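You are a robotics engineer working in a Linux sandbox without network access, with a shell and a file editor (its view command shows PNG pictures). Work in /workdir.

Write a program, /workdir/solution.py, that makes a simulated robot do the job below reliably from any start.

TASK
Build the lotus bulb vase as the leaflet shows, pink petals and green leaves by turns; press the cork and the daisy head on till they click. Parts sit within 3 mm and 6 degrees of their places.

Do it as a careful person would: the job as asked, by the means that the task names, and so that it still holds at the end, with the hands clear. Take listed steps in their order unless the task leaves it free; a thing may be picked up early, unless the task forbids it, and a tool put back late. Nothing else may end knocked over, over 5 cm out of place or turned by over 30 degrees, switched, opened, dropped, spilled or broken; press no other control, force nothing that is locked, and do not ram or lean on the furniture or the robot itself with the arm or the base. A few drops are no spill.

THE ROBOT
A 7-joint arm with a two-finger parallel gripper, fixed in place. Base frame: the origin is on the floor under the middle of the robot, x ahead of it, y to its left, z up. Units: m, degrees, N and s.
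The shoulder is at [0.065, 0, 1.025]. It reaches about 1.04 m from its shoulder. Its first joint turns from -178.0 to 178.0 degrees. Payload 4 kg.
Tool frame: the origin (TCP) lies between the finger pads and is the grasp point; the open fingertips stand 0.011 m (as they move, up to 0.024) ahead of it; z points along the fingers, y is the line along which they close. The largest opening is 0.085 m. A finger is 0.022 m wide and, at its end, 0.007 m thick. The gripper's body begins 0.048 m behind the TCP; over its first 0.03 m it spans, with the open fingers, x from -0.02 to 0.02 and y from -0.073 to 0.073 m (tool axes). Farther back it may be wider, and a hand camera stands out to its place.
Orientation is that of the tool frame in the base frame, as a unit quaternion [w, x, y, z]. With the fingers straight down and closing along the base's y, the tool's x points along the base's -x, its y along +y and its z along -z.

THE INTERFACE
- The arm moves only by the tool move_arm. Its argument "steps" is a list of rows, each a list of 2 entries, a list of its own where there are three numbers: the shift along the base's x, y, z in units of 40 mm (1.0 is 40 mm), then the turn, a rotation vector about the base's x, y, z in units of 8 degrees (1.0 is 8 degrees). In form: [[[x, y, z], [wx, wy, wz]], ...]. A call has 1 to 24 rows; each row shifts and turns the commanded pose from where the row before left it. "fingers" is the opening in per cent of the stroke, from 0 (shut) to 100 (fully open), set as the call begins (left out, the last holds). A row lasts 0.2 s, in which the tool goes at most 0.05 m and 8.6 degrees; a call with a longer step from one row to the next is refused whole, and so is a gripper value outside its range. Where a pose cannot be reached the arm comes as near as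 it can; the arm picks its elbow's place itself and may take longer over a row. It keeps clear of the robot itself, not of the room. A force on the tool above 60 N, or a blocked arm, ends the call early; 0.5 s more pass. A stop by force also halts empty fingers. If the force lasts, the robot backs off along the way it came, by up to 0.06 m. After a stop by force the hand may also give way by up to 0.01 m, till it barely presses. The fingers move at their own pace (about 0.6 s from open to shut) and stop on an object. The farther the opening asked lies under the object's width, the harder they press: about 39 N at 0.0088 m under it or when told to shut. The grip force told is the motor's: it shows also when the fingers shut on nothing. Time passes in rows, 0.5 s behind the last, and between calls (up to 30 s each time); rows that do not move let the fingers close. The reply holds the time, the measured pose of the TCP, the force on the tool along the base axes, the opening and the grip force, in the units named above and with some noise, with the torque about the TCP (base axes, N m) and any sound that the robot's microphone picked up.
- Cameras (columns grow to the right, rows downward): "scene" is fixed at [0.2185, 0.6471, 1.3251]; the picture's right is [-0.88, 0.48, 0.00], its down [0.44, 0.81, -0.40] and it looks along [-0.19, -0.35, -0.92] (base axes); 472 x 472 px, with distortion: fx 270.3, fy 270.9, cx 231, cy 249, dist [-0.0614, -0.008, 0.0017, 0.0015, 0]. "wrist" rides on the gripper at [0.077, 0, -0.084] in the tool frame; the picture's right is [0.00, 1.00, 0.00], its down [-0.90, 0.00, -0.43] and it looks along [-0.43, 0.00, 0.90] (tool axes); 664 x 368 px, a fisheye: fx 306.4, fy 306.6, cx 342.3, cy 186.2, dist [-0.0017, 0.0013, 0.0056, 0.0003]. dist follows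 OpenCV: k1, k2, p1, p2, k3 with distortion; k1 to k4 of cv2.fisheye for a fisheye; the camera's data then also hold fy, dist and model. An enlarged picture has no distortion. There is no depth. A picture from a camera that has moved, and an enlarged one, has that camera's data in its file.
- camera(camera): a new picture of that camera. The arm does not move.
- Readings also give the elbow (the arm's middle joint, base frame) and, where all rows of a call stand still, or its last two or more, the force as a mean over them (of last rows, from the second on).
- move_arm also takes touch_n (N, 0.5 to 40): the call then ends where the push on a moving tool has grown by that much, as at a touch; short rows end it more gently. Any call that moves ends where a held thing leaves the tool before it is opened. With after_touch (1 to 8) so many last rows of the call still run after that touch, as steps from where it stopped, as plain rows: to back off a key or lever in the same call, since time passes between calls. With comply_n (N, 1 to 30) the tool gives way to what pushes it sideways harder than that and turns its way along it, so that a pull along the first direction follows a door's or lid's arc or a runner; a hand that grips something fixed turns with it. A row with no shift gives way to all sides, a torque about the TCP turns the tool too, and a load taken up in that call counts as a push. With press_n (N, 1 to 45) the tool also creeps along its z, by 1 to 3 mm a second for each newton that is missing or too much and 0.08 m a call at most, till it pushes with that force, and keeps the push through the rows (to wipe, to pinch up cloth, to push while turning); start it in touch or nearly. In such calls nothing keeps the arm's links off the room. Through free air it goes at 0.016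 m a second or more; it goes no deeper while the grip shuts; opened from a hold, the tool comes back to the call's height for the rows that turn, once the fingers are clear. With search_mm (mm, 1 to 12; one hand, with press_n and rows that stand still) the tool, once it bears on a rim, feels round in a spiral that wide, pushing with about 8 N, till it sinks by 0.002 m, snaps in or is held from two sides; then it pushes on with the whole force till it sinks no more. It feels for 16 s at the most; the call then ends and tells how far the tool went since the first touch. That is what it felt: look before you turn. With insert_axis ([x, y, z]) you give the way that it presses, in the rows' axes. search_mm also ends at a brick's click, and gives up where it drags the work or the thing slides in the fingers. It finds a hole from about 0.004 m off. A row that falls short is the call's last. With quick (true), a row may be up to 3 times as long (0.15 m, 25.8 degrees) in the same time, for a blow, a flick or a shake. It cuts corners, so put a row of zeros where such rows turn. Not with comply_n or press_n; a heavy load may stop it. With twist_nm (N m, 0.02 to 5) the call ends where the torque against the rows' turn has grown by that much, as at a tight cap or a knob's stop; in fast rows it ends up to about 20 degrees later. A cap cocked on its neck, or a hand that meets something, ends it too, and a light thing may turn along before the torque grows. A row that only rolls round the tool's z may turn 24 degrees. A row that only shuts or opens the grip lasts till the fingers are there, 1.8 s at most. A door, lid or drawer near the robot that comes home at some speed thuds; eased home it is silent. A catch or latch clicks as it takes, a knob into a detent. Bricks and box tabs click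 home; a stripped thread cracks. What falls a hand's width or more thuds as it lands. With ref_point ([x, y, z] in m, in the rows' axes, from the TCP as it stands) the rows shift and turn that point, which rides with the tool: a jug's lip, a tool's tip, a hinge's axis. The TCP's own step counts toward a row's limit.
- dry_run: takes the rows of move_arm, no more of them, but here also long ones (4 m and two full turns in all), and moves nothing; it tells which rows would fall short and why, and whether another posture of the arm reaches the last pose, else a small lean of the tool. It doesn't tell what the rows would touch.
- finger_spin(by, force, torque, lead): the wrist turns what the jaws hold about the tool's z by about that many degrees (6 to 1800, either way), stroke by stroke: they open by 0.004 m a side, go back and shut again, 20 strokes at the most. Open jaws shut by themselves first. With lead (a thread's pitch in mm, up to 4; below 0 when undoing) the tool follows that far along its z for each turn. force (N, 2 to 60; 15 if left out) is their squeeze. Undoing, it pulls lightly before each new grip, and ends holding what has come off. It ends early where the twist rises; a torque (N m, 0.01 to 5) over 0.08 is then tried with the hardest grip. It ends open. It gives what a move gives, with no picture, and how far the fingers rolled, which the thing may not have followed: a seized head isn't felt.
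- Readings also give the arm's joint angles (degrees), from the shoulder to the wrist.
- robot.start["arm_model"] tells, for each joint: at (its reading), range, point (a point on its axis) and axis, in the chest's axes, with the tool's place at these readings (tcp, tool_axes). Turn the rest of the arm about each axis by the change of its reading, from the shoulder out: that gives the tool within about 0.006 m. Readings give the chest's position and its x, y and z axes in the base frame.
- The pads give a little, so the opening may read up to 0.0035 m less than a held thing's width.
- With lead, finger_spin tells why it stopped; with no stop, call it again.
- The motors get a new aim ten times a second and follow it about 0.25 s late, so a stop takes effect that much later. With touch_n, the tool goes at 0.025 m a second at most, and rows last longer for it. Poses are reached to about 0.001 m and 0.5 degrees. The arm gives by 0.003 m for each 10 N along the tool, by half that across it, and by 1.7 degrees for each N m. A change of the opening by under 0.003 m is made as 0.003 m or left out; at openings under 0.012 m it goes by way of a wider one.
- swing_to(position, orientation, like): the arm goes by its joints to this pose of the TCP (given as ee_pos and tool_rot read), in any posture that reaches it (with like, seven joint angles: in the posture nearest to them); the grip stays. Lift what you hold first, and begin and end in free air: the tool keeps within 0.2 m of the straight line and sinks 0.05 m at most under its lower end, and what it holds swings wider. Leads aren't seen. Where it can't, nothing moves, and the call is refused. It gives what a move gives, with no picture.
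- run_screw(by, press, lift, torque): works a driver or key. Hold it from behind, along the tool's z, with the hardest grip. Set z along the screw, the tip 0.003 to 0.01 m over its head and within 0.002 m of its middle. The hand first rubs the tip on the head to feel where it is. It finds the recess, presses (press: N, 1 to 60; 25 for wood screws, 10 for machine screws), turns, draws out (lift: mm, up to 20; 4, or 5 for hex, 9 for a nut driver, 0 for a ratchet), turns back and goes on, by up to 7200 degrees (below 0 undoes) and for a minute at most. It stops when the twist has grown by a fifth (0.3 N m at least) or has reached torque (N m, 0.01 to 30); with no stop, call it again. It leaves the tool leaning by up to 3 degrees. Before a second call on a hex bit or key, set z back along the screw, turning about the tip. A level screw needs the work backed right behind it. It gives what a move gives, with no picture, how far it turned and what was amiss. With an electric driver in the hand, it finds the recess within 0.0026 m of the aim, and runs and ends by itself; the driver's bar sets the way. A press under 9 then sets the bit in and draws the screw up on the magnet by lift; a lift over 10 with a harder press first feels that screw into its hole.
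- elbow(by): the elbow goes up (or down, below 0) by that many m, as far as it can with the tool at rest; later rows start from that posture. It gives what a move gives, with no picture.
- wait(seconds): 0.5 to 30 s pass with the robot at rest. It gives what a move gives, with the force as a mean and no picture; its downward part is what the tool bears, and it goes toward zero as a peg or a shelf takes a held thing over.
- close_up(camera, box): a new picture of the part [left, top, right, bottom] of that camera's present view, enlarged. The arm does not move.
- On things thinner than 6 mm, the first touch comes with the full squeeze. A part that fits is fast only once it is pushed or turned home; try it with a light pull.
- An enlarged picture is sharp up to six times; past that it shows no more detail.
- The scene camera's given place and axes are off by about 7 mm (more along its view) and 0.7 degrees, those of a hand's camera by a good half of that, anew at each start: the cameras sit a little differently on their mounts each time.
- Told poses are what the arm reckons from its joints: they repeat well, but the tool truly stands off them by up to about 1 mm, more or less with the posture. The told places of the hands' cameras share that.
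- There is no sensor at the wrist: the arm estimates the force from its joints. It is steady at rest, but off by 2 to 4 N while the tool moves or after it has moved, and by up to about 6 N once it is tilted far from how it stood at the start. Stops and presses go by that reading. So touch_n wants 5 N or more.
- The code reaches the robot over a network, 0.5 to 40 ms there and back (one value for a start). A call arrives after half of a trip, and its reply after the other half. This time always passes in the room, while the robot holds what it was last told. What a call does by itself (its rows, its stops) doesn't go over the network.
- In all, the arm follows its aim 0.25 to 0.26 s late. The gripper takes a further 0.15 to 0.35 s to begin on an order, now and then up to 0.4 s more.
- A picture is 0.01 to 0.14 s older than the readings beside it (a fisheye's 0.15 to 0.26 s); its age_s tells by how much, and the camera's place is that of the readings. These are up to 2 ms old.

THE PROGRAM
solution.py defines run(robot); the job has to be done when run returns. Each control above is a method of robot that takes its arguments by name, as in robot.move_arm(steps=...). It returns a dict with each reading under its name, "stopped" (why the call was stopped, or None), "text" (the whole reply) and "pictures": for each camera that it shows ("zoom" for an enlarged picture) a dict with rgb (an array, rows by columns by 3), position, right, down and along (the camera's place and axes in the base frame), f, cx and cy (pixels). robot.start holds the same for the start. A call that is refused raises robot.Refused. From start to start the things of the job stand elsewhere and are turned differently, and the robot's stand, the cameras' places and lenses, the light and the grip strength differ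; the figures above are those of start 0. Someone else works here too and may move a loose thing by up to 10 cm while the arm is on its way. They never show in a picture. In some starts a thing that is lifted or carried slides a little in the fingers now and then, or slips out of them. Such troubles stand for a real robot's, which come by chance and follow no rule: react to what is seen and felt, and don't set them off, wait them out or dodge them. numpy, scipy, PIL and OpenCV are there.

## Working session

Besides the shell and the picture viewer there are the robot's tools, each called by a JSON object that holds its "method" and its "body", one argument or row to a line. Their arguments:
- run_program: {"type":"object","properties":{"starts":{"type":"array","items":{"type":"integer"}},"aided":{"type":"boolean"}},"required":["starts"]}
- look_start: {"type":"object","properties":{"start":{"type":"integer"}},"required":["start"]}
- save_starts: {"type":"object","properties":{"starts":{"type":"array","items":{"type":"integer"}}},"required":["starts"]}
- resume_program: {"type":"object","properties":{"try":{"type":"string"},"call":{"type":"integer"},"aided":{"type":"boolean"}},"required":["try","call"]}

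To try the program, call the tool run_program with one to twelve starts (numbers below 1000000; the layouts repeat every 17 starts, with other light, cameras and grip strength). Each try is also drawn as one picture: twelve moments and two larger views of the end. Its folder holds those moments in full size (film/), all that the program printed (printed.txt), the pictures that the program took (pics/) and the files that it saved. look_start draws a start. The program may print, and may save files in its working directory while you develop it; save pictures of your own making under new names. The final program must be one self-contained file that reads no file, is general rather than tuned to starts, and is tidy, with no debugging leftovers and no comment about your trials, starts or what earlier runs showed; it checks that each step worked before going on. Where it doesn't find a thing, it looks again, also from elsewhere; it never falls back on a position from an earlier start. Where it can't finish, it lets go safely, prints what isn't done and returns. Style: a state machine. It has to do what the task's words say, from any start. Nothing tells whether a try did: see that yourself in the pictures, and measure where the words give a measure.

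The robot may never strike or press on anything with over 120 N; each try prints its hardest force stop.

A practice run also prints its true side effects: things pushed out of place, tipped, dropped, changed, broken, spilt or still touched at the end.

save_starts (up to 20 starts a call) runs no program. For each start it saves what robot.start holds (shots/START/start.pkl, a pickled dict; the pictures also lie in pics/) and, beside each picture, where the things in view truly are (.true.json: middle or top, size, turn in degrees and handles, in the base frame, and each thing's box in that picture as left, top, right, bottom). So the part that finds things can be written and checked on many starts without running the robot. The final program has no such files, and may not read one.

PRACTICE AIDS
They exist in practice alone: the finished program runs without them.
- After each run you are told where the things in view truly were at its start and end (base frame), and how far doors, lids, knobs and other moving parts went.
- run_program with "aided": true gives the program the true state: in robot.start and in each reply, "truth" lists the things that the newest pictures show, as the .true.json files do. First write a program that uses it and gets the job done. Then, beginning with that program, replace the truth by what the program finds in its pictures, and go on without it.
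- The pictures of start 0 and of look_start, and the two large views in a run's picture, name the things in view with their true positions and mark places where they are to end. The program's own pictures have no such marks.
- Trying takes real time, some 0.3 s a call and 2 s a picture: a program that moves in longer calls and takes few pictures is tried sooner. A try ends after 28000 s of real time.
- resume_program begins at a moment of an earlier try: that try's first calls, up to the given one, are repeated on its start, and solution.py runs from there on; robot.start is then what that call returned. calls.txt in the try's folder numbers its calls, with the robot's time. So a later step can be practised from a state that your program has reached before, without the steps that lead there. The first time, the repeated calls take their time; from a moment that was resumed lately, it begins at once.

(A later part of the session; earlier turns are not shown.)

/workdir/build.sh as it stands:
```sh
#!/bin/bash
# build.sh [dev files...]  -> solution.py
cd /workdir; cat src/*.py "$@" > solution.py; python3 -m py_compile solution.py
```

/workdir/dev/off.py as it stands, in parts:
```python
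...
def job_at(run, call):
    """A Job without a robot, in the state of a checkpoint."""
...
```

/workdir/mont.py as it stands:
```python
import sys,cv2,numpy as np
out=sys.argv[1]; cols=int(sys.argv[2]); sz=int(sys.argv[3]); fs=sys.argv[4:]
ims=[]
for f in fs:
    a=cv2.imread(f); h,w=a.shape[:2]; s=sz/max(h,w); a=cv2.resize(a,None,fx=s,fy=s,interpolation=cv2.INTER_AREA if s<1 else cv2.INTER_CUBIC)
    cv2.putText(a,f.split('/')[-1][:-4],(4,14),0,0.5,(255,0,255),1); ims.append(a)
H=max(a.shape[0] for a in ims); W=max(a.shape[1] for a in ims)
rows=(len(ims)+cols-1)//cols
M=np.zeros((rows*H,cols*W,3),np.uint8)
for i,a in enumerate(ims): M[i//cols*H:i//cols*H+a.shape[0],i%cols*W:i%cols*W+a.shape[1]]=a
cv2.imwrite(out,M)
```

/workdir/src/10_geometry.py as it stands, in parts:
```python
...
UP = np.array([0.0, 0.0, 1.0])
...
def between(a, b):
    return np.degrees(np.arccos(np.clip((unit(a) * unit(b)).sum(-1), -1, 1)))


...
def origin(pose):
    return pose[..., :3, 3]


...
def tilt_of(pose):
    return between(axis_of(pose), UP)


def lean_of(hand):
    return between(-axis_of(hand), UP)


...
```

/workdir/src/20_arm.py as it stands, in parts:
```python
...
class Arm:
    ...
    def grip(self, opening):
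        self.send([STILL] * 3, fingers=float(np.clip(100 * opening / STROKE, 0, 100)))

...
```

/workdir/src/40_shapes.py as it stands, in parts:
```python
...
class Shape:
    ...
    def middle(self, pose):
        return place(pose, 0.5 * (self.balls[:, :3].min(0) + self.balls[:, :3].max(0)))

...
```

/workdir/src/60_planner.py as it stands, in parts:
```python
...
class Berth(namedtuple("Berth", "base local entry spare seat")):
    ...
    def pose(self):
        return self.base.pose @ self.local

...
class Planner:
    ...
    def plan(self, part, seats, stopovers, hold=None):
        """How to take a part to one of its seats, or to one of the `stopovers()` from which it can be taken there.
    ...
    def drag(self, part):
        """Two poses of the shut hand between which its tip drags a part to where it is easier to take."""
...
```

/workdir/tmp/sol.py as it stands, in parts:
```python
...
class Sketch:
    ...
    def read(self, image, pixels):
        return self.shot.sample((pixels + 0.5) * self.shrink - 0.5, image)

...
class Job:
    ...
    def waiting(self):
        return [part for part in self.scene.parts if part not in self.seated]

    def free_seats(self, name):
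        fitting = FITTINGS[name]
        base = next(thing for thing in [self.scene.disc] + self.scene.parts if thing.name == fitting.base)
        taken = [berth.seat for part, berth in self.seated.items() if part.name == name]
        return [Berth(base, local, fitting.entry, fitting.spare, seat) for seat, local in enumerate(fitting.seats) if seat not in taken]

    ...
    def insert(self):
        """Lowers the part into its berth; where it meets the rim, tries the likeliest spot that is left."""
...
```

```bash
cd /workdir && cat dev/hooks.py dev/log.py dev/drop.py dev/off.py tmp/pl.py tmp/ed.py story.py show.sh; ls runs
```

```text
# ---- dev hooks
import pickle, sys
np.set_printoptions(precision=2, suppress=True, linewidth=200)
_N = [0]
def _plain(o):
    return dict(rgb=o.rgb, fisheye=o.fisheye, focal=o.focal, centre=o.centre, hand=o.hand, opening=o.opening, mount=o.camera.mount,
                lens={k: v for k, v in o.camera.lens.items()} if o.fisheye else None)
_init = Shot.__init__
def _new(self, camera, picture):
    _init(self, camera, picture); _N[0] += 1; self.n = _N[0]
    d = _plain(self); d['rgb'] = cv2.imencode('.png', self.rgb)[1]
    if d['lens']: d['lens']['rgb'] = d['lens']['rgb'].shape
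    pickle.dump(d, open('shot%03d.pkl' % self.n, 'wb'))
Shot.__init__ = _new
def overlay(shot, items, name):
    im = shot.rgb[:, :, ::-1].copy()
    for shape, pose in items:
        for u in shot.project(place(pose, shot.outline(shape, pose)[0])):
            cv2.circle(im, tuple(np.round(u * 16).astype(int).tolist()), 14, (255, 255, 0), -1, cv2.LINE_AA, 4)
    cv2.imwrite('o%03d_%s.jpg' % (shot.n, name), im)

import time as _time, re as _re, functools as _ft
_LOG = open('log.txt', 'w'); _J = [None]; _C = [0]
def L(*a):
    print(*a, file=_LOG, flush=True)
class _Spy:
    def __init__(s, r): s.r = r
    def __getattr__(s, k):
        f = getattr(s.r, k)
        if k in ('start', 'Refused'): return f
        def g(**kw):
            _C[0] += 1
            r = f(**kw)
            if k == 'move_arm':
                opts = {a: b for a, b in kw.items() if a not in ('steps', 'insert_axis')}
                extra = [l for l in r['text'].split('\n') if not _re.match(r'(time|ee_pos|tool_rot|ft_force|torque|grip_width|grasp_force|joint angles|elbow|chest|joints allow|mean force|stopped)', l)]
                if r['stopped'] or extra or set(opts) - {'fingers'} or r['grasp_force'] > 5 and opts or abs(r['ft_force'][2]) > 8:
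                    L('     #%d' % _C[0], len(kw['steps']), opts, 'z%.1f' % (r['ee_pos'][2] * 1000), 'F', r['ft_force'], 'w%.1f' % (r['grip_width'] * 1000), r['grasp_force'], '|', (r['stopped'] or '').split(';')[0], '|', ' '.join(extra)[:260])
            return r
        return g
def _wrap(cls, name, post):
    f = getattr(cls, name)
    @_ft.wraps(f)
    def g(self, *a, **k):
        r = f(self, *a, **k); post(self, r, *a, **k); return r
    setattr(cls, name, g)
def _d(a, b):
    m = inverse(a) @ b
    return '%s mm %s deg' % (np.round(origin(m) * 1000, 2), np.round(np.degrees(turn_of(m[:3, :3])), 1))
_last = [None]
_wrap(Camera, 'enlarge', lambda s, r, *a, **k: _last.__setitem__(0, r))
def _post_measure(s, r, part, guesses, *a, **k):
    L('   measure', part.name, '%.2f/%.2f' % (r.merit, r.support), _d(guesses[0], r.pose), 'shot', _last[0].n); overlay(_last[0], [(part.shape, r.pose)], part.name.replace(' ', ''))
_wrap(Lookout, 'measure', _post_measure)
def _post_held(s, r, part, held):
    _post_measure(s, r, part, [s.arm.pose @ held]); pickle.dump((part.name, held, inverse(s.arm.pose) @ r.pose), open('held%03d.pkl' % _last[0].n, 'wb'))
_wrap(Lookout, 'measure_held', _post_held)
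_conf0 = Lookout.confirm
def _conf(s, part):
    old = part.shape.middle(part.pose); r = _conf0(s, part)
    L('   confirm', part.name, r, '%.2f/%.2f' % _M[0][:2], '%s tilt %.1f moved %s' % (np.round(part.shape.middle(part.pose) * 1000, 1), tilt_of(part.pose), np.round((part.shape.middle(part.pose) - old) * 1000, 1)), 'shot', _last[0].n)
    overlay(_last[0], [(part.shape, part.pose)], 'c_' + part.name.replace(' ', ''))
    return r
Lookout.confirm = _conf
_M = [None, None]
_wrap(Lookout, 'match', lambda s, r, part, shots, *a, **k: (_M.__setitem__(0, r), _M.__setitem__(1, shots)))
def _post_study(s, r, part, guesses):
    m = _M[0]
    L('   study', part.name, r, '%.2f/%.2f' % m[:2], np.round(part.shape.middle(m.pose) * 1000, 1), 'axis az %.0f tilt %.1f' % (azimuth(axis_of(m.pose)), tilt_of(m.pose)), 'x tilt %.1f' % between(m.pose[:3, 0], UP), 'sunk %.1f' % (s.scene.sunk(part.shape, m.pose) * 1000), 'from', np.round(part.shape.middle(guesses[0]) * 1000), 'shots', [q.n for q in _M[1]], 'cpu %.0f' % _time.process_time())
    for q in _M[1]: overlay(q, [(part.shape, m.pose)], 's_' + part.name.replace(' ', ''))
_wrap(Lookout, 'study', _post_study)
_wrap(Lookout, 'enter', lambda s, r, *a: L('   missing', [p.name for p in s.scene.parts if p.pose is None]))
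_wrap(Planner, 'plan', lambda s, r, part, *a, **k: L('   plan w%.0f cost %.2f lean %.0f->%.0f roll %.0f->%.0f final %s' % (r.grip.width * 1000, r.grip.cost, -1 if r.hand is None else between(-axis_of(r.hand), UP), between(-axis_of(r.release), UP), s.arm.posture(r.release if r.hand is None else r.hand)[4], s.arm.posture(r.release)[4], (r.berth.base.name, r.berth.seat)), np.round(origin(r.grip.hand) * 1000, 1), 'pitch %.0f' % between(-axis_of(r.grip.hand), UP), 'open %.0f' % (r.opening * 1000), 'cpu %.0f' % _time.process_time()))
_fit0 = fit
def fit(shape, guess, *a, **k):
    r = _fit0(shape, guess, *a, **k)
    if isinstance(shape, Slots): L('   disc %.2f' % r[1], _d(guess, r[0]), 'shot', _last[0].n)
    return r
def _state(job):
    sc = job.scene; things = [sc.disc, sc.leaflet] + sc.boards + sc.parts
    return dict(things=[{k: v for k, v in vars(t).items() if k != 'shape'} for t in things], table=sc.table, mount=job.camera.mount, white=job.lookout.white,
                seated={sc.parts.index(p): s.seat for p, s in job.seated.items()}, shoulder=job.arm.shoulder, links=job.arm.links, aim=job.arm.aim, n=_N[0], call=_C[0], lens=job.camera.lens)
def _restore(job, d):
    sc = job.scene
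    for t, v in zip([sc.disc, sc.leaflet] + sc.boards + sc.parts, d['things']):
        vars(t).update(v)
        if t.last is not None and t.last.shape == (3,): t.last = frame(origin=t.last) if t.pose is None else None
    sc.table = d['table']; job.camera.mount = d['mount']; job.lookout.white = d['white']; job.seated = {}
    for i, s in d['seated'].items(): job.seated[sc.parts[i]] = next(b for b in job.free_seats(sc.parts[i].name) if b.seat == s)
    job.arm.aim = d['aim']; _N[0] = d['n']; _C[0] = d['call'] + 1
def _logged(name):
    f = getattr(Job, name)
    @_ft.wraps(f)
    def g(self, *a):
        L('%s %s #%d cpu %.0f' % (name.upper(), self.part.name if self.part else '', _C[0], _time.process_time()), *a[1:])
        if name == 'recover':
            print(_C[0], end=' ')
            if not isinstance(a[1], Setback): import traceback; print(''.join(traceback.format_exception(a[1])[-4:]))
        if name in ('choose', 'locate'):
            d = _state(self); d['lens'] = dict(d['lens'], rgb=np.zeros(d['lens']['rgb'].shape[:2] + (0,))); pickle.dump(d, open('ck%03d.pkl' % _C[0], 'wb'))
            if len(self.seated) >= globals().get('STOP_AFTER', 99): return None
        if name in ('release', 'recover') and self.plan is not None and self.held is not None: L('   short %.2f' % (self.offset()[2] * 1000))
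        _J[0] = self
        r = f(self, *a)
        if name == 'check': L('   off', _d(self.part.shape.twin(self.nearest_seat(self.part.pose).pose, self.part.pose), self.part.pose))
        return r
    setattr(Job, name, g)
for _n in 'survey choose locate approach grasp carry set_down insert press straighten release check leave recover back_out stand_back give_up find_disc drag'.split():
    if hasattr(Job, _n): _logged(_n)
_run0 = run
def run(robot):
    if 'CHECKPOINT' in globals():
        import base64; d = pickle.loads(base64.b64decode(CHECKPOINT))
        def _ainit(s, r):
            s.robot = r; s.clicked = False; s.shoulder = d['shoulder']; s.links = d['links']; s.take(r.wait(seconds=.5)); s.aim = s.pose
        def _cinit(s, arm): s.arm = arm; s.lens = d['lens']
        Arm.__init__ = _ainit; Camera.__init__ = _cinit
        def _survey(self): _restore(self, d); return self.choose
        Job.survey = _survey
    _run0(_Spy(robot)); print('calls', _C[0], 'shots', _N[0], 'cpu %.0f' % _time.process_time())

_follow0 = Arm.follow
def _follow(self, poses, **k):
    r = _follow0(self, poses, **k); j = _J[0]
    if 'touch_n' in k and j and j.held is not None and j.plan.berth.entry:
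        L('       at', np.round(j.offset() * 1000, 1), 'aim', np.round(origin(inverse(j.target()) @ poses[-1] @ j.held)[:2] * 1000, 1))
    return r
Arm.follow = _follow

# ---- injected drops
import random
_rng = random.Random(); _when = {}; _done = set()
_send0 = Arm.send
def _send(self, rows, **o):
    j = _J[0]
    if j and j.held is not None and j.part.name in DROP and j.part not in _done and o.get('touch_n', 9) == 9 and 'fingers' not in o and j.holding():
        if not _when: _rng.seed(int(abs(origin(j.scene.disc.pose)).sum() * 1e7))
        n = _when.setdefault(j.part, _rng.randint(4, 55))
        if n >= len(rows): _when[j.part] -= len(rows)
        else:
            _done.add(j.part)
            if n: _send0(self, rows[:n])
            L('   DROP at', np.round(j.part.shape.middle(self.pose @ j.held) * 1000))
            _send0(self, (rows[n:] + [STILL] * 4)[:4], fingers=min(100., 100 * (self.opening + .012) / STROKE))
            _send0(self, [STILL] * 3, fingers=100 * (j.plan.grip.width - j.SQUEEZE) / STROKE)
            self.stopped = None if self.opening > j.plan.grip.width - .004 else 'injected'; return
    _send0(self, rows, **o)
Arm.send = _send
_give0 = Job.give_up
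def _give(self):
    _give0(self)
    if not isinstance(self.part.shape, Stick): return self.leave
    print('GAVE UP', self.part.name, _C[0]); self.part.pose = self.part.pose if self.part.pose is not None else self.part.last
    self.seated[self.part] = self.free_seats(self.part.name)[0]._replace(base=self.scene.ground); return self.choose
Job.give_up = _give
_rec0 = Job.recover
def _rec(self, state, trouble):
    self.setbacks[self.part] += 1 + 10 * isinstance(trouble, Lost)
    import io, contextlib
    if not isinstance(trouble, Setback): return _rec0(self, state, trouble)
    with contextlib.redirect_stdout(io.StringIO()): return _rec0(self, state, trouble)
Job.recover = _rec
# offline helpers: load saved shots as Shot objects
import sys, glob, pickle, types, time
src = ''.join(open(f).read() for f in sorted(glob.glob('/workdir/src/*.py')))
open('/workdir/tmp/sol.py', 'w').write(src); sys.path.insert(0, '/workdir/tmp')
from sol import *
import sol
np.set_printoptions(precision=2, suppress=True, linewidth=200)
class FakeCam(Camera):
    def __init__(s, mount): s.mount = mount; s.lens = None
def load(run, mount=None, which=None):
    cam = FakeCam(mount); shots = {}
    for f in sorted(glob.glob(run + '/shot*.pkl')):
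        n = int(f[-7:-4])
        d = pickle.load(open(f, 'rb'))
        if d['lens']: cam.lens = d['lens']
        if which is not None and n not in which: continue
        s = Shot.__new__(Shot); s.rgb = cv2.imdecode(d['rgb'], 1); s.n = n
        s.camera = cam if mount is not None else FakeCam(d['mount']); s.camera.lens = cam.lens
        s.image = cv2.GaussianBlur(s.rgb.astype(np.float32), (0, 0), 0.9); s.size = np.array(s.rgb.shape[1::-1])
        for k in ('fisheye', 'focal', 'centre', 'hand', 'opening'): setattr(s, k, d[k])
        s.extra = d; s.mask = None; s.echoes = []; shots[n] = s
    return shots
def draw(shot, items, im=None, col=(255, 255, 0), screen=None):
    im = shot.rgb[:, :, ::-1].copy() if im is None else im
    for shape, pose in items:
        for u in shot.project(place(pose, shot.outline(shape, pose, screen)[0])):
            cv2.circle(im, tuple(np.round(u * 16).astype(int).tolist()), 12, col, -1, cv2.LINE_AA, 4)
    return im
def mont(ims, cols, size, out='/workdir/tmp/m.png', labels=None):
    ims = [np.clip(a, 0, 255).astype(np.uint8) for a in ims]; ims = [a if a.ndim == 3 else cv2.cvtColor(a, cv2.COLOR_GRAY2BGR) for a in ims]
    ims = [cv2.resize(a, None, fx=size / max(a.shape[:2]), fy=size / max(a.shape[:2]), interpolation=cv2.INTER_AREA) for a in ims]
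    H = max(a.shape[0] for a in ims); W = max(a.shape[1] for a in ims); M = np.zeros(((len(ims) + cols - 1) // cols * H, cols * W, 3), np.uint8)
    for i, a in enumerate(ims):
        if labels: cv2.putText(a, str(labels[i]), (4, 14), 0, .5, (255, 0, 255), 1)
        M[i // cols * H:i // cols * H + a.shape[0], i % cols * W:i % cols * W + a.shape[1]] = a
    cv2.imwrite(out, M)
def scene_at(run, call):
    """Scene, white and checkpoint dict of the last checkpoint at or before a call."""
    f = [f for f in sorted(glob.glob(run + '/ck*.pkl'), key=lambda f: int(f.split('ck')[-1][:-4])) if int(f.split('ck')[-1][:-4]) <= call][-1]
    d = pickle.load(open(f, 'rb')); sc = Scene(d['table'])
    for t, v in zip([sc.disc, sc.leaflet] + sc.boards + sc.parts, d['things']): vars(t).update(v)
    return sc, d['white'], d
class _R: pass
def job_at(run, call):
    """A Job without a robot, in the state of a checkpoint."""
    r = _R(); r.start = pickle.load(open('/workdir/shots/0/start.pkl', 'rb')); job = Job(r)
    sc, white, d = scene_at(run, call)
    for t, v in zip([job.scene.disc, job.scene.leaflet] + job.scene.boards + job.scene.parts, d['things']): vars(t).update(v)
    job.scene.table = d['table']; job.camera.mount = d['mount']; job.lookout.white = white; job.arm.shoulder = d['shoulder']; job.arm.links = d['links']
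    job.arm.aim = job.arm.pose = d['aim']; job.arm.joints[6] = job.arm.posture(d['aim'])[4]
    for i, s in d['seated'].items(): job.seated[job.scene.parts[i]] = next(b for b in job.free_seats(job.scene.parts[i].name) if b.seat == s)
    return job
import sys; sys.path.insert(0,'dev')
from off import *
def show(job,part):
    t=time.time(); P=job.planner; job.part=part; out=[]; pose0=part.pose
    try:
        for _ in range(4):
            r=P.plan(part,job.free_seats(part.name),job.stopovers)
            out.append('w%.0f%s c%.1f pitch %.0f lean %.0f->%.0f %s tilt %.0f'%(r.grip.width*1000,'S'*int(r.grip.sink.any()),r.grip.cost,between(-axis_of(r.grip.hand),UP),between(-axis_of(r.hand),UP),between(-axis_of(r.release),UP),r.berth.base.name,tilt_of(r.berth.pose)))
            if r.berth.seat is not None: break
            part.pose=r.berth.pose
    except Setback as e: out.append(str(e))
    part.pose=pose0
    print(part.name,' | '.join(out),'%.0fs'%(time.time()-t))
if __name__=='__main__':
    print({n:len(s.grips) for n,s in dict(b=BULB,c=CORK,s=STEM,p=PETAL,l=LEAF).items()})
    for a in sys.argv[1:]:
        run,call=a.split(':'); job=job_at('runs/'+run,int(call))
        w=job.waiting(); part=min([p for p in w if p.name==w[0].name],key=lambda p:(p.last is None,p.pose is None))
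        if part.pose is None: part.pose=part.last
        show(job,part)
def sub(p,a,b):
    p='/workdir/'+p
    s=open(p).read(); assert s.count(a)==1,(p,a,s.count(a)); open(p,'w').write(s.replace(a,b))
# story.py RUN...: one line per part: what happened to it
import sys,re
for run in sys.argv[1:]:
    print('==',run,end='')
    for l in open(f'/workdir/runs/{run}/log.txt'):
        l=re.sub(r'\[ +','[',re.sub(' +',' ',l.strip())); w=l.split()
        if not w: continue
        if w[0]=='CHOOSE': new=True
        elif w[0] in('APPROACH','LOCATE') and new: new=False; print('\n'+l.split(' ',1)[1].split(' cpu')[0],end=':')
        if w[0]=='DROP': print(' DROP',l[8:].replace('.',''),end='')
        elif w[0]=='study': m=re.search(r'(True|False) (\S+) (\[.*?\]) axis az (\S+) tilt (\S+)',l); print(' st%s %s %s t%.0f'%('' if m[1]=='True' else '-NO',m[2],re.sub(r'\.\d*','',m[3]),float(m[5])),end='')
        elif w[0]=='plan': m=re.search(r"lean (\S+).*final \('(\w+).*pitch (\d+)",l); last=' p%s/%s>%s'%(m[3],m[1].split('->')[0],m[2]); 
        elif w[0] in('GRASP',): print(last,end='')
        elif w[0]=='confirm' and 'False' in l: print(' conf-NO',end='')
        elif w[0]=='RECOVER' and 'injected' not in l: m=re.search(r'#(\d+) cpu \d+ (.*)',l); t=m[2]; print(' !%s %s'%(m[1],'SLIP' if 'left the tool' in t or 'slipped' in t else re.sub(r'^(the|there is) (petal |leaf |bulb |cork )?','',t)[:26]),end=';')
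        elif w[0] in('PRESS','GIVE_UP','FIND_DISC','DRAG'): print(' '+w[0],end='')
    print()
#!/bin/bash
# show.sh RUN from_regex [n]: compact log
sed -n "/$2/,\$p" /workdir/runs/$1/log.txt | sed -e "s/stopped in row \([0-9]*\): the force on the tool changed by as much as was asked/TOUCH \1/" -e "s/{'touch_n': \([0-9]*\)}/t\1/" -e 's/ cpu [0-9]*//' -e 's/  */ /g' | awk '/^ at /{printf "%s",$0; next}{printf "\n%s",$0}' | cut -c1-190 | head -${3:-60}
002_start1
003_start5
004_start5
005_start5
006_start1
008_start1
009_start1
009_start14
010_start0
010_start9
011_start13
012_start3
013_start1
014_start5
015_start22
016_start17
016_start18
016_start19
016_start20
016_start23
016_start24
016_start25
016_start27
016_start28
016_start30
016_start31
016_start33
017_start5
018_start5
019_start5
020_start5
021_start5
022_start5
023_start5
024_start11
024_start4
024_start9
025_start11
026_start11
027_start11
027_start4
027_start9
028_start11
028_start4
028_start9
029_start4
030_start11
031_start11
032_start11
033_start11
034_start11
035_start34
035_start35
035_start36
035_start46
036_start35
036_start36
036_start44
```

```bash
cd /workdir && ls runs/036_start36/ck* runs/036_start35/ck* | tr '\n' ' ' ; cat > tmp/dr.py <<'E'
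import sys; sys.path.insert(0,'dev')
from off import *
for a in sys.argv[1:]:
    run,call=a.split(':'); job=job_at('runs/'+run,int(call))
    w=job.waiting(); part=min([p for p in w if p.name==w[0].name],key=lambda p:(p.last is None,p.pose is None))
    if part.pose is None: part.pose=part.last
    job.part=part; t=time.time()
    print(a, part.name, np.round(part.shape.middle(part.pose)*1000), 'tilt %.0f'%tilt_of(part.pose), 'xtilt %.0f'%between(part.pose[:3,0],UP), 'disc', np.round(origin(job.scene.disc.pose)*1000))
    try:
        r=job.planner.plan(part,job.free_seats(part.name),job.stopovers); print(' plan ok cost %.1f lean %.0f'%(r.grip.cost, lean_of(r.hand)), r.berth.base.name)
    except Setback as e: print(' ',e)
    print(' %.0fs'%(time.time()-t)); t=time.time()
    try:
        s,e=job.planner.drag(part); print(' drag',np.round(origin(s)*1000),np.round((origin(e)-origin(s))*1000),'lean %.0f'%lean_of(s))
    except Setback as e: print(' ',e)
    print(' %.0fs'%(time.time()-t))
E
python3 story.py 036_start35 036_start36 | cut -c1-400
```

```text
runs/036_start35/ck049.pkl runs/036_start35/ck076.pkl runs/036_start35/ck107.pkl runs/036_start35/ck1266.pkl runs/036_start35/ck1288.pkl runs/036_start35/ck1353.pkl runs/036_start35/ck144.pkl runs/036_start35/ck1502.pkl runs/036_start35/ck1659.pkl runs/036_start35/ck1684.pkl runs/036_start35/ck1828.pkl runs/036_start35/ck1957.pkl runs/036_start35/ck1960.pkl runs/036_start35/ck1974.pkl runs/036_start35/ck1985.pkl runs/036_start35/ck223.pkl runs/036_start35/ck343.pkl runs/036_start35/ck359.pkl runs/036_start35/ck456.pkl runs/036_start35/ck480.pkl runs/036_start35/ck570.pkl runs/036_start35/ck800.pkl runs/036_start35/ck809.pkl runs/036_start35/ck824.pkl runs/036_start36/ck046.pkl runs/036_start36/ck071.pkl runs/036_start36/ck1031.pkl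 runs/036_start36/ck1052.pkl runs/036_start36/ck1123.pkl runs/036_start36/ck1138.pkl runs/036_start36/ck1195.pkl runs/036_start36/ck1322.pkl runs/036_start36/ck135.pkl runs/036_start36/ck1447.pkl runs/036_start36/ck1473.pkl runs/036_start36/ck1488.pkl runs/036_start36/ck1621.pkl runs/036_start36/ck164.pkl runs/036_start36/ck1747.pkl runs/036_start36/ck1763.pkl runs/036_start36/ck1775.pkl runs/036_start36/ck1800.pkl runs/036_start36/ck1810.pkl runs/036_start36/ck1845.pkl runs/036_start36/ck1931.pkl runs/036_start36/ck217.pkl runs/036_start36/ck233.pkl runs/036_start36/ck278.pkl runs/036_start36/ck328.pkl runs/036_start36/ck378.pkl runs/036_start36/ck441.pkl runs/036_start36/ck477.pkl runs/036_start36/ck602.pkl runs/036_start36/ck627.pkl runs/036_start36/ck673.pkl == 036_start35
large ring #49: p0/0>disc
bulb #76: p0/0>disc
small ring #107: p0/0>bulb
cork #144: p130/50>table p40/50>bulb PRESS
petal #223: p5/8>disc DROP [329 451 823] !324 does not go in;
petal #343: p0/3>disc DROP [415 350 860] st 0.97/0.55 [446 330 781] t90 st-NO 0.97/0.55 [446 330 781] t90 p40/50>petal p0/0>disc
petal #456: p15/17>disc DROP [425 365 826] !477 SLIP; st 1.03/0.60 [449 343 780] t90 st-NO 1.03/0.60 [449 343 780] t90 p50/40>petal p15/15>disc
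petal #570: p0/1>disc DROP [426 365 825] !657 does not go in; !664 disc is not where it was; FIND_DISC !675 disc is not where it was; FIND_DISC !686 disc is not where it was; FIND_DISC !697 disc is not where it was; FIND_DISC !708 disc is not where it was; FIND_DISC !719 disc is not where it was; FIND_DISC !730 disc is not where it was; FIND_DISC !741 disc is not where it was; FIND_DISC p15/12>dis
leaf #809: p15/15>disc DROP [249 518 847] st-NO 0.00/0.00 [277 461 792] t11 st 0.74/0.53 [310 499 765] t95 p130/35>table p40/50>petal !958 does not go in; p10/10>disc !1004 disc is not where it was; FIND_DISC !1016 disc is not where it was; FIND_DISC !1027 disc is not where it was; FIND_DISC !1090 does not go in; !1097 disc is not where it was; FIND_DISC !1111 disc is not where it was; FIND_DISC !
leaf #1266: p10/11>disc !1282 disc is not where it was; FIND_DISC DROP [366 359 955] st-NO 0.20/0.16 [378 347 797 ] t26 st 0.78/0.69 [455 413 780] t88 p65/25>table p50/40>petal !1350 fingers missed the leaf; st-NO 0.00/0.00 [298 561 770] t90 st-NO 0.30/0.11 [559 261 792] t10 st-NO 0.12/0.05 [324 333 781] t90 !1499 is nowhere to be seen; st-NO 0.00/0.00 [298 561 770] t90 st-NO 0.21/0.14 [311 326 76
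leaf #1659: p10/10>disc !1678 disc is not where it was; FIND_DISC DROP [372 353 900] st-NO 0.14/0.01 [379 354 797] t16 st-NO 0.09/0.04 [325 333 781] t91 st-NO 0.09/0.04 [325 333 781] t91 !1825 is nowhere to be seen; st-NO 0.26/0.11 [379 349 799] t20 !1957 is nowhere to be seen; GIVE_UP
leaf #1957: !1957 no way to move the leaf; st 1.04/0.67 [154 519 799] t0 !1971 no way to move the leaf; st 1.08/0.65 [153 518 798] t0 !1985 no way to move the leaf; GIVE_UP
stem #1985: p0/0>cork !2000 disc is not where it was; FIND_DISC !2011 disc is not where it was; FIND_DISC !2022 disc is not where it was; FIND_DISC !2033 disc is not where it was; FIND_DISC !2044 disc is not where it was; FIND_DISC !2055 disc is not where it was; FIND_DISC !2066 disc is not where it was; FIND_DISC !2078 disc is not where it was; FIND_DISC !2089 disc is not where it was; FIND_DISC 
== 036_start36
large ring #46: p0/0>disc
bulb #71: p130/25>table p50/55>disc !112 has turned in the fingers;
small ring #135: p0/0>bulb
cork #164: p0/0>bulb PRESS
petal #217: p0/1>disc !230 SLIP; st-NO 0.18/0.00 [404 454 806] t24 st 1.13/0.57 [515 501 761] t90 p115/25>table DROP [516 501 761] !275 did not come along; st 1.04/0.66 [514 500 761] t90 p115/25>table p30/60>disc !325 did not come along; st 1.01/0.78 [592 162 768] t90 st-NO 1.01/0.78 [592 162 768] t90 p78/12>table p30/60>disc !375 SLIP; st 1.01/0.70 [580 242 768] t90 st-NO 1.01/0.70 [580 242 768] 
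petal #477: p10/13>disc DROP [495 459 823] !568 does not go in; !576 disc is not where it was; FIND_DISC
petal #602: p10/6>disc DROP [415 371 826] !624 SLIP; st 1.03/0.38 [393 347 774] t106 st-NO 1.03/0.38 [393 347 774] t106 p102/4>table p40/50>petal !670 SLIP; st 0.99/0.48 [477 331 777] t99 st-NO 0.99/0.48 [477 331 777] t99 p40/60>petal !758 does not go in; !829 does not go in; !894 does not go in; !959 does not go in; p10/10>disc
petal #1031: p10/12>disc DROP [179 602 827] !1049 did not come along; st 1.00/0.67 [204 582 810] t40 st-NO 1.00/0.67 [204 582 810] t40 p10/30>disc
leaf #1123: p10/11>disc DROP [333 468 895] st-NO 0.00/0.00 [351 446 791 ] t20 st 0.84/0.76 [283 386 760] t90 p115/25>table p40/50>petal !1192 fingers missed the leaf; st-NO 0.28/0.12 [592 137 768] t90 !1319 is nowhere to be seen; st-NO 0.30/0.12 [592 137 768] t91 !1447 is nowhere to be seen; GIVE_UP
leaf #1447: p15/16>disc
leaf #1473: p10/11>disc DROP [413 345 899] st-NO 0.33/0.00 [462 366 797] t16 st-NO 0.27/0.13 [674 285 790] t164 !1618 is nowhere to be seen; st-NO 0.29/0.09 [462 365 798] t16 st-NO 0.29/0.09 [462 365 798] t16 !1747 is nowhere to be seen; GIVE_UP
leaf #1747: p5/6>disc DROP [275 645 873] st 0.75/0.55 [257 596 776] t90 st-NO 0.75/0.55 [257 596 776] t90 !1772 no way to move the leaf; st-NO 0.75/0.55 [257 596 776] t90 st 0.99/0.48 [260 591 787] t91 st-NO 0.99/0.48 [260 591 787] t91 !1797 no way to move the leaf; st 0.97/0.50 [259 591 788] t90 !1810 no way to move the leaf; GIVE_UP
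stem #1810: p0/0>cork
daisy #1845: p0/0>stem !1866 daisy does not show in the; !1872 daisy does not show in the; !1878 daisy does not show in the; !1884 daisy does not show in the; !1890 daisy does not show in the; !1896 daisy does not show in the;
```

```bash
cd /workdir && python3 tmp/dr.py 036_start36:1800 036_start35:800 036_start36:1775 036_start36:278
```

```text
036_start36:1800 leaf [260. 592. 787.] tilt 91 xtilt 178 disc [461. 420. 780.]
  there is no way to move the leaf
 1s
 drag [260. 592. 820.] [57. 57.  0.] lean 0
 3s
036_start35:800 petal [415. 367. 821.] tilt 25 xtilt 83 disc [375. 409. 780.]
 plan ok cost 0.0 lean 20 disc
 0s
 drag [421. 350. 885.] [-22. -13.   0.] lean 0
 11s
036_start36:1775 leaf [257. 596. 777.] tilt 90 xtilt 89 disc [461. 420. 780.]
  there is no way to move the leaf
 1s
  there is no way to drag the leaf
 3s
036_start36:278 petal [516. 501. 761.] tilt 90 xtilt 90 disc [450. 411. 780.]
 plan ok cost 3.3 lean 25 trimmings board
 1s
 drag [516. 501. 786.] [ 18. -18.   0.] lean 0
 4s
```

```bash
cd /workdir && ./build.sh dev/hooks.py dev/log.py
```

```text
(no output)
```

{"method": "run_program", "body": {
  "starts": [51,53,54,57]
}}

```text
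start 51: the program ran to its end; ended at 831 s after 511 calls; force stops 0; side effects: none; picture: runs/037_start51/film.png
truly, at the start (base frame, m): slotted lotus disc middle [0.407, 0.462, 0.774], turned 140.0 degrees; pink craft stick petal middle [0.111, 0.598, 0.812], turned 48.0 degrees; green craft stick leaf middle [0.184, 0.532, 0.801], turned 48.0 degrees; pink craft stick petal middle [0.202, 0.624, 0.812], turned 48.0 degrees; green craft stick leaf middle [0.147, 0.566, 0.801], turned 48.0 degrees; pink craft stick petal middle [0.222, 0.498, 0.812], turned 48.0 degrees; green craft stick leaf middle [0.163, 0.659, 0.801], turned 48.0 degrees; pink craft stick petal middle [0.276, 0.557, 0.812], turned 48.0 degrees; green craft stick leaf middle [0.237, 0.592, 0.801], turned 48.0 degrees; large pearl ring middle [0.46, 0.269, 0.779], turned -45.0 degrees; dabbed bulb middle [0.566, 0.405, 0.823], turned 107.0 degrees; small pearl ring middle [0.509, 0.219, 0.778], turned -45.0 degrees; flower stem middle [0.597, 0.301, 0.807], turned -45.0 degrees; cork middle [0.663, 0.171, 0.772], turned 66.0 degrees; daisy head middle [0.435, 0.157, 0.775], turned 100.0 degrees; petal board middle [0.192, 0.579, 0.769], turned -42.0 degrees
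truly, at the end (base frame, m): slotted lotus disc middle [0.407, 0.462, 0.774], turned 140.0 degrees; pink craft stick petal middle [0.367, 0.414, 0.807], turned -40.0 degrees; green craft stick leaf middle [0.349, 0.456, 0.797], turned 95.0 degrees; pink craft stick petal middle [0.359, 0.502, 0.807], turned 50.0 degrees; green craft stick leaf middle [0.465, 0.468, 0.797], turned -85.0 degrees; pink craft stick petal middle [0.456, 0.422, 0.807], turned 50.0 degrees; green craft stick leaf middle [0.402, 0.52, 0.797], turned 5.0 degrees; pink craft stick petal middle [0.448, 0.51, 0.807], turned -40.0 degrees; green craft stick leaf middle [0.413, 0.404, 0.797], turned 5.0 degrees; large pearl ring middle [0.407, 0.461, 0.784], turned -17.0 degrees; dabbed bulb middle [0.407, 0.462, 0.833], turned 121.0 degrees; small pearl ring middle [0.407, 0.462, 0.857], turned 0.0 degrees; flower stem middle [0.408, 0.463, 0.921], turned -24.0 degrees; cork middle [0.407, 0.462, 0.889], turned 118.0 degrees; daisy head middle [0.408, 0.463, 0.963], turned 152.0 degrees; trimmings board middle [0.537, 0.255, 0.77], turned -45.0 degrees
The vase is built.
calls 511 shots 109 cpu 74

start 53: the program ran to its end; ended at 512 s after 306 calls; force stops 0; side effects: none; picture: runs/037_start53/film.png
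truly, at the start (base frame, m): slotted lotus disc middle [0.451, 0.411, 0.774], turned -43.0 degrees; pink craft stick petal middle [0.179, 0.602, 0.812], turned 51.0 degrees; green craft stick leaf middle [0.255, 0.54, 0.801], turned 51.0 degrees; pink craft stick petal middle [0.268, 0.633, 0.812], turned 51.0 degrees; green craft stick leaf middle [0.216, 0.572, 0.801], turned 51.0 degrees; pink craft stick petal middle [0.295, 0.508, 0.812], turned 51.0 degrees; green craft stick leaf middle [0.228, 0.666, 0.801], turned 51.0 degrees; pink craft stick petal middle [0.346, 0.57, 0.812], turned 51.0 degrees; green craft stick leaf middle [0.305, 0.603, 0.801], turned 51.0 degrees; large pearl ring middle [0.532, 0.261, 0.779], turned -49.0 degrees; dabbed bulb middle [0.762, 0.429, 0.786], turned 136.0 degrees; small pearl ring middle [0.578, 0.208, 0.778], turned -49.0 degrees; flower stem middle [0.672, 0.283, 0.807], turned -49.0 degrees; cork middle [0.601, 0.101, 0.779], turned 177.0 degrees; daisy head middle [0.429, 0.238, 0.771], turned -7.0 degrees; trimmings board middle [0.609, 0.242, 0.77], turned -49.0 degrees
truly, at the end (base frame, m): slotted lotus disc middle [0.451, 0.411, 0.774], turned -43.0 degrees; pink craft stick petal middle [0.179, 0.602, 0.812], turned 51.0 degrees; green craft stick leaf middle [0.255, 0.54, 0.801], turned 51.0 degrees; pink craft stick petal middle [0.268, 0.633, 0.812], turned 51.0 degrees; green craft stick leaf middle [0.216, 0.572, 0.801], turned 51.0 degrees; pink craft stick petal middle [0.295, 0.508, 0.812], turned 51.0 degrees; green craft stick leaf middle [0.228, 0.666, 0.801], turned 51.0 degrees; pink craft stick petal middle [0.346, 0.57, 0.812], turned 51.0 degrees; green craft stick leaf middle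 [0.305, 0.603, 0.801], turned 51.0 degrees; large pearl ring middle [0.45, 0.41, 0.784], turned -50.0 degrees; dabbed bulb middle [0.64, 0.176, 0.823], turned -19.0 degrees; small pearl ring middle [0.578, 0.208, 0.778], turned -49.0 degrees; flower stem middle [0.672, 0.283, 0.807], turned -49.0 degrees; cork middle [0.601, 0.101, 0.779], turned 177.0 degrees; daisy head middle [0.429, 0.238, 0.771], turned -7.0 degrees; trimmings board middle [0.609, 0.242, 0.77], turned -49.0 degrees
111 Setback: the bulb does not show in the fingers
118 Setback: the bulb does not show in the fingers
124 Setback: the bulb does not show in the fingers
130 Setback: the bulb does not show in the fingers
136 Setback: the bulb does not show in the fingers
143 Setback: the bulb does not show in the fingers
149 Setback: the bulb does not show in the fingers
155 Setback: the bulb does not show in the fingers
161 Setback: the bulb does not show in the fingers
167 Setback: the bulb does not show in the fingers
173 Setback: the bulb does not show in the fingers
183 Setback: the bulb does not show in the fingers
189 Setback: the bulb does not show in the fingers
196 Setback: the bulb does not show in the fingers
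202 Setback: the bulb does not show in the fingers
208 Setback: the bulb does not show in the fingers
214 Setback: the bulb does not show in the fingers
220 Setback: the bulb does not show in the fingers
226 Setback: the bulb does not show in the fingers
233 Setback: the bulb does not show in the fingers
239 Setback: the bulb does not show in the fingers
245 Setback: the bulb does not show in the fingers
251 Setback: the bulb does not show in the fingers
257 Setback: the bulb does not show in the fingers
263 Setback: the bulb does not show in the fingers
273 Setback: the bulb does not show in the fingers
279 Setback: the bulb does not show in the fingers
286 Setback: the bulb does not show in the fingers
292 Setback: the bulb does not show in the fingers
298 Setback: the bulb does not show in the fingers
Not done: bulb, small ring, cork, petal, petal, petal, petal, leaf, leaf, leaf, leaf, stem, daisy.
calls 306 shots 86 cpu 108

start 54: the program ran to its end; ended at 110 s after 138 calls; force stops 0; side effects: none; picture: runs/037_start54/film.png
truly, at the start (base frame, m): slotted lotus disc middle [0.547, 0.317, 0.774], turned -41.0 degrees; pink craft stick petal middle [0.273, 0.476, 0.812], turned 41.0 degrees; green craft stick leaf middle [0.337, 0.402, 0.801], turned 41.0 degrees; pink craft stick petal middle [0.366, 0.491, 0.812], turned 41.0 degrees; green craft stick leaf middle [0.305, 0.44, 0.801], turned 41.0 degrees; pink craft stick petal middle [0.371, 0.363, 0.812], turned 41.0 degrees; green craft stick leaf middle [0.332, 0.53, 0.801], turned 41.0 degrees; pink craft stick petal middle [0.432, 0.415, 0.812], turned 41.0 degrees; green craft stick leaf middle [0.398, 0.455, 0.801], turned 41.0 degrees; large pearl ring middle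 [0.587, 0.11, 0.779], turned -46.0 degrees; dabbed bulb middle [0.688, 0.251, 0.823], turned -145.0 degrees; small pearl ring middle [0.636, 0.06, 0.778], turned -46.0 degrees; flower stem middle [0.725, 0.14, 0.807], turned -46.0 degrees; cork middle [0.646, -0.047, 0.779], turned -32.0 degrees; daisy head middle [0.747, 0.016, 0.779], turned -40.0 degrees; trimmings board middle [0.664, 0.095, 0.77], turned -46.0 degrees
truly, at the end (base frame, m): slotted lotus disc middle [0.547, 0.317, 0.774], turned -41.0 degrees; pink craft stick petal middle [0.273, 0.476, 0.812], turned 41.0 degrees; green craft stick leaf middle [0.337, 0.402, 0.801], turned 41.0 degrees; pink craft stick petal middle [0.366, 0.491, 0.812], turned 41.0 degrees; green craft stick leaf middle [0.305, 0.44, 0.801], turned 41.0 degrees; pink craft stick petal middle [0.371, 0.363, 0.812], turned 41.0 degrees; green craft stick leaf middle [0.332, 0.53, 0.801], turned 41.0 degrees; pink craft stick petal middle [0.432, 0.415, 0.812], turned 41.0 degrees; green craft stick leaf middle [0.398, 0.455, 0.801], turned 41.0 degrees; large pearl ring middle [0.587, 0.11, 0.779], turned -46.0 degrees; dabbed bulb middle [0.688, 0.251, 0.823], turned -145.0 degrees; small pearl ring middle [0.636, 0.06, 0.778], turned -46.0 degrees; flower stem middle [0.725, 0.14, 0.807], turned -46.0 degrees; cork middle [0.646, -0.047, 0.779], turned -32.0 degrees; daisy head middle [0.747, 0.016, 0.779], turned -40.0 degrees; petal board middle [0.351, 0.447, 0.769], turned -49.0 degrees
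6 Setback: the hand did not get where it should (no way there)
12 Setback: the hand did not get where it should (no way there)
17 Setback: the hand did not get where it should (no way there)
22 Setback: the hand did not get where it should (no way there)
27 Setback: the hand did not get where it should (no way there)
32 Setback: the hand did not get where it should (no way there)
37 Setback: the hand did not get where it should (no way there)
42 Setback: the hand did not get where it should (no way there)
47 Setback: the hand did not get where it should (no way there)
52 Setback: the hand did not get where it should (no way there)
57 Setback: the hand did not get where it should (no way there)
62 Setback: the hand did not get where it should (no way there)
66 Setback: the hand did not get where it should (no way there)
70 Setback: the hand did not get where it should (no way there)
74 Setback: the hand did not get where it should (no way there)
78 Setback: the hand did not get where it should (no way there)
82 Setback: the hand did not get where it should (no way there)
86 Setback: the hand did not get where it should (no way there)
90 Setback: the hand did not get where it should (no way there)
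94 Setback: the hand did not get where it should (no way there)
98 Setback: the hand did not get where it should (no way there)
102 Setback: the hand did not get where it should (no way there)
106 Setback: the hand did not get where it should (no way there)
110 Setback: the hand did not get where it should (no way there)
114 Setback: the hand did not get where it should (no way there)
118 Setback: the hand did not get where it should (no way there)
122 Setback: the hand did not get where it should (no way there)
126 Setback: the hand did not get where it should (no way there)
130 Setback: the hand did not get where it should (no way there)
134 Setback: the hand did not get where it should (no way there)
138 Setback: the hand did not get where it should (no way there)
Not done: large ring, bulb, small ring, cork, petal, petal, petal, petal, leaf, leaf, leaf, leaf, stem, daisy.
calls 138 shots 0 cpu 2

start 57: the program ran to its end; ended at 1118 s after 657 calls; force stops 0; side effects: none; picture: runs/037_start57/film.png
truly, at the start (base frame, m): slotted lotus disc middle [0.461, 0.296, 0.774], turned -49.0 degrees; pink craft stick petal middle [0.193, 0.478, 0.812], turned 55.0 degrees; green craft stick leaf middle [0.274, 0.422, 0.801], turned 55.0 degrees; pink craft stick petal middle [0.28, 0.515, 0.812], turned 55.0 degrees; green craft stick leaf middle [0.232, 0.451, 0.801], turned 55.0 degrees; pink craft stick petal middle [0.316, 0.393, 0.812], turned 55.0 degrees; green craft stick leaf middle [0.237, 0.545, 0.801], turned 55.0 degrees; pink craft stick petal middle [0.362, 0.458, 0.812], turned 55.0 degrees; green craft stick leaf middle [0.319, 0.488, 0.801], turned 55.0 degrees; large pearl ring middle [0.527, 0.141, 0.779],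 turned -46.0 degrees; dabbed bulb middle [0.607, 0.21, 0.825], turned -46.0 degrees; small pearl ring middle [0.575, 0.09, 0.778], turned -46.0 degrees; flower stem middle [0.666, 0.17, 0.807], turned -46.0 degrees; cork middle [0.761, 0.136, 0.779], turned 72.0 degrees; daisy head middle [0.73, 0.198, 0.775], turned -53.0 degrees; petal board middle [0.276, 0.469, 0.769], turned -35.0 degrees
truly, at the end (base frame, m): slotted lotus disc middle [0.461, 0.296, 0.774], turned -49.0 degrees; pink craft stick petal middle [0.508, 0.338, 0.807], turned 131.0 degrees; green craft stick leaf middle [0.456, 0.238, 0.797], turned 176.0 degrees; pink craft stick petal middle [0.419, 0.343, 0.807], turned 41.0 degrees; green craft stick leaf middle [0.402, 0.3, 0.797], turned 86.0 degrees; pink craft stick petal middle [0.502, 0.249, 0.807], turned 41.0 degrees; green craft stick leaf middle [0.519, 0.292, 0.797], turned 86.0 degrees; pink craft stick petal middle [0.413, 0.255, 0.807], turned 131.0 degrees; green craft stick leaf middle [0.465, 0.354, 0.797], turned 176.0 degrees; large pearl ring middle [0.46, 0.296, 0.784], turned -27.0 degrees; dabbed bulb middle [0.461, 0.297, 0.833], turned -30.0 degrees; small pearl ring middle [0.461, 0.297, 0.857], turned -46.0 degrees; flower stem middle [0.461, 0.297, 0.921], turned -14.0 degrees; cork middle [0.461, 0.297, 0.889], turned 106.0 degrees; daisy head middle [0.461, 0.297, 0.963], turned -18.0 degrees; lotus leaflet middle [0.635, 0.53, 0.893], turned -44.0 degrees
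585 Setback: there is no way to move the daisy
The vase is built.
calls 657 shots 141 cpu 117
```

```bash
cd /workdir; python3 story.py 037_start51 037_start57 037_start53 | cut -c1-300; head -12 runs/037_start54/log.txt; head -12 runs/037_start54/calls.txt | cut -c1-300; ./show.sh 037_start53 'APPROACH bulb' 30; ls runs/037_start54 runs/037_start54/pics | head -30
```

```text
== 037_start51
large ring #46: p0/0>disc
bulb #77: p0/0>disc
small ring #107: p0/0>bulb
cork #139: p20/47>bulb PRESS
petal #191: p0/3>disc
petal #224: p0/3>disc
petal #250: p10/13>disc
petal #274: p10/8>disc
leaf #305: p15/16>disc
leaf #337: p10/10>disc
leaf #370: p5/6>disc
leaf #402: p0/1>disc
stem #430: p0/0>cork
daisy #459: p10/25>stem
== 037_start57
large ring #48: p0/0>disc
bulb #71: p0/0>disc
small ring #103: p0/0>bulb
cork #130: st-NO 0.18/0.07 [328 442 792] t67 st-NO 0.18/0.17 [352 477 791] t74 st-NO 0.22/0.10 [277 488 792] t62 st-NO 0.29/0.18 [213 450 788] t73 st-NO 0.36/0.14 [214 450 779] t65 st 0.70/0.76 [761 135 779] t0
cork #218: p10/10>bulb PRESS
petal #274: p0/1>disc
petal #304: p5/2>disc
petal #348: p0/2>disc
petal #379: p15/19>disc
leaf #428: p15/16>disc
leaf #464: p10/11>disc
leaf #493: p10/9>disc
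leaf #522: p15/16>disc
stem #556: p0/1>cork
daisy #585: !585 no way to move the daisy; DRAG st 0.84/0.65 [728 195 771] t0 st 0.84/0.58 [727 195 771] t1
daisy #614: p0/0>stem
== 037_start53
large ring #48: p0/0>disc
bulb #71: p130/25>table p40/65>disc !111 does not show in the finge; !118 does not show in the finge; !124 does not show in the finge; !130 does not show in the finge; !136 does not show in the finge; !143 does not show in the finge; !149 does not show in the finge; !155 does not show in the finge; 
SURVEY  #0 cpu 1
     #2 24 {} z1080.5 F [-1.6, -1.5, -0.1] w85.3 0.0 |  | out of reach, approached as far as the arm can: row 13 (row 13: joint 6, 7 at its end (1 is at the shoulder); short by 0.008 m and 5.0 degrees)
     #3 16 {} z1080.4 F [-0.1, -0.4, 0.4] w85.3 0.1 |  | out of reach, approached as far as the arm can: row 1 (row 1: joint 6, 7 at its end (1 is at the shoulder); short by 0.007 m and 5.0 degrees)
     #5 24 {} z1079.4 F [0.0, -0.3, 0.6] w85.3 0.1 |  | out of reach, approached as far as the arm can: row 1 (row 1: joint 6, 7 at its end (1 is at the shoulder); short by 0.008 m and 5.0 degrees)
     #6 2 {} z1079.6 F [-1.0, -0.4, 0.1] w85.3 0.1 |  | out of reach, approached as far as the arm can: row 1 (row 1: joint 6, 7 at its end (1 is at the shoulder); short by 0.008 m and 5.0 degrees)
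RECOVER  #6 cpu 1 the hand did not get where it should (no way there)
SURVEY  #6 cpu 1
     #8 24 {} z1079.4 F [-0.6, -0.5, -0.7] w85.3 0.1 |  | out of reach, approached as far as the arm can: row 1 (row 1: joint 6, 7 at its end (1 is at the shoulder); short by 0.005 m and 4.0 degrees)
     #9 4 {} z1078.7 F [0.8, -0.8, 0.2] w85.3 0.0 |  | out of reach, approached as far as the arm can: row 1 (row 1: joint 6, 7 at its end (1 is at the shoulder); short by 0.007 m and 5.0 degrees)
     #11 24 {} z1078.5 F [-0.4, 0.6, 1.0] w85.3 0.1 |  | out of reach, approached as far as the arm can: row 1 (row 1: joint 6, 7 at its end (1 is at the shoulder); short by 0.008 m and 6.0 degrees)
     #12 1 {} z1078.5 F [0.5, -0.1, -0.4] w85.3 0.1 |  | out of reach, approached as far as the arm can: row 1 (row 1: joint 6, 7 at its end (1 is at the shoulder); short by 0.008 m and 6.0 degrees)
RECOVER  #12 cpu 1 the hand did not get where it should (no way there)
1 2.1 s elbow
2 5.3 s move_arm
3 6.0 s move_arm
4 6.8 s elbow
5 7.5 s move_arm
6 8.2 s move_arm
7 9.0 s elbow
8 9.7 s move_arm
9 10.4 s move_arm
10 11.2 s elbow
11 11.9 s move_arm
12 12.6 s move_arm

APPROACH bulb #71
 plan w60 cost 3.98 lean 25->25 roll 6->123 final ('table', None) [-4.1 0. 38. ] pitch 130 open 74
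 confirm bulb True 0.88/0.72 [762.2 429.4 786. ] tilt 105.0 moved [-0.3 0.3 0. ] shot 22
GRASP bulb #75
 #77 5 t7 z796.5 F [-1.3, -0.5, 1.9] w74.5 0.0 | | 
 #78 2 t7 z794.6 F [-0.9, 1.0, 1.8] w74.5 0.0 | | 
 #79 3 {'fingers': 59.99999999999999} z794.8 F [-1.0, 1.1, 3.2] w58.8 35.2 | | 
CARRY bulb #80
 measure bulb 0.79/0.69 [ 0.08 -0.01 0.04] mm [-0. -0.1 -0. ] deg shot 24
SET_DOWN bulb #87
 #88 11 t5 z803.2 F [1.6, -0.1, 1.8] w58.8 34.9 | | 
RELEASE bulb #88
 short -0.77
APPROACH bulb #91
 plan w60 cost 1.73 lean 65->40 roll -139->54 final ('disc', 0) [ 3.5 0. 45.6] pitch 40 open 74
 confirm bulb True 0.78/0.62 [641.4 176.9 794. ] tilt 105.0 moved [0.9 0.5 0. ] shot 25
GRASP bulb #98
 #100 5 t7 z801.4 F [-1.0, 0.6, 0.8] w74.1 0.1 | | 
 #101 9 t9 z801.1 F [-0.2, -0.2, 1.0] w74.1 0.1 | | 
 #102 3 t7 z799.6 F [-0.6, 0.2, 1.1] w74.1 0.1 | | 
 #103 3 {'fingers': 59.99999999999999} z799.6 F [-0.8, 0.3, 1.0] w58.5 35.3 | | 
CARRY bulb #104
 measure bulb 0.13/0.62 [-0.36 0.12 0.14] mm [ 0.1 0.7 -0.1] deg shot 27
RECOVER bulb #111 the bulb does not show in the fingers
 short 23.44
BACK_OUT bulb #111
 plan w60 cost 0.00 lean -1->40 roll 54->54 final ('disc', 0) [-3.2 -0. 45.7] pitch 40 open 60
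CARRY bulb #112
 measure bulb -0.02/0.60 [-0.22 0.29 0.14] mm [ 0.3 0.5 -0.3] deg shot 29
runs/037_start54:
calls.txt
film
film.png
log.txt
pics
printed.txt
solution.py

runs/037_start54/pics:
000_scene.json
000_scene.png
000_wrist.json
000_wrist.png
```

```bash
cd /workdir && python3 mont.py tmp/m.png 4 400 runs/037_start53/o0{24,25,27,29}_*.jpg; python3 - <<'E'
import json
print(open('/workdir/runs/037_start54/pics/000_wrist.json').read()[:700])
E
```

```text
{"position": [0.4099, -0.0134, 1.1477], "right": [-0.0021, 1.0, -0.0002], "down": [0.9027, 0.002, 0.4304], "along": [0.4304, 0.0007, -0.9027], "f": 306.4, "cx": 342.3, "cy": 186.2, "fy": 306.6, "dist": [-0.0017, 0.0013, 0.0056, 0.0003], "model": "fisheye", "age_s": 0.2}
```

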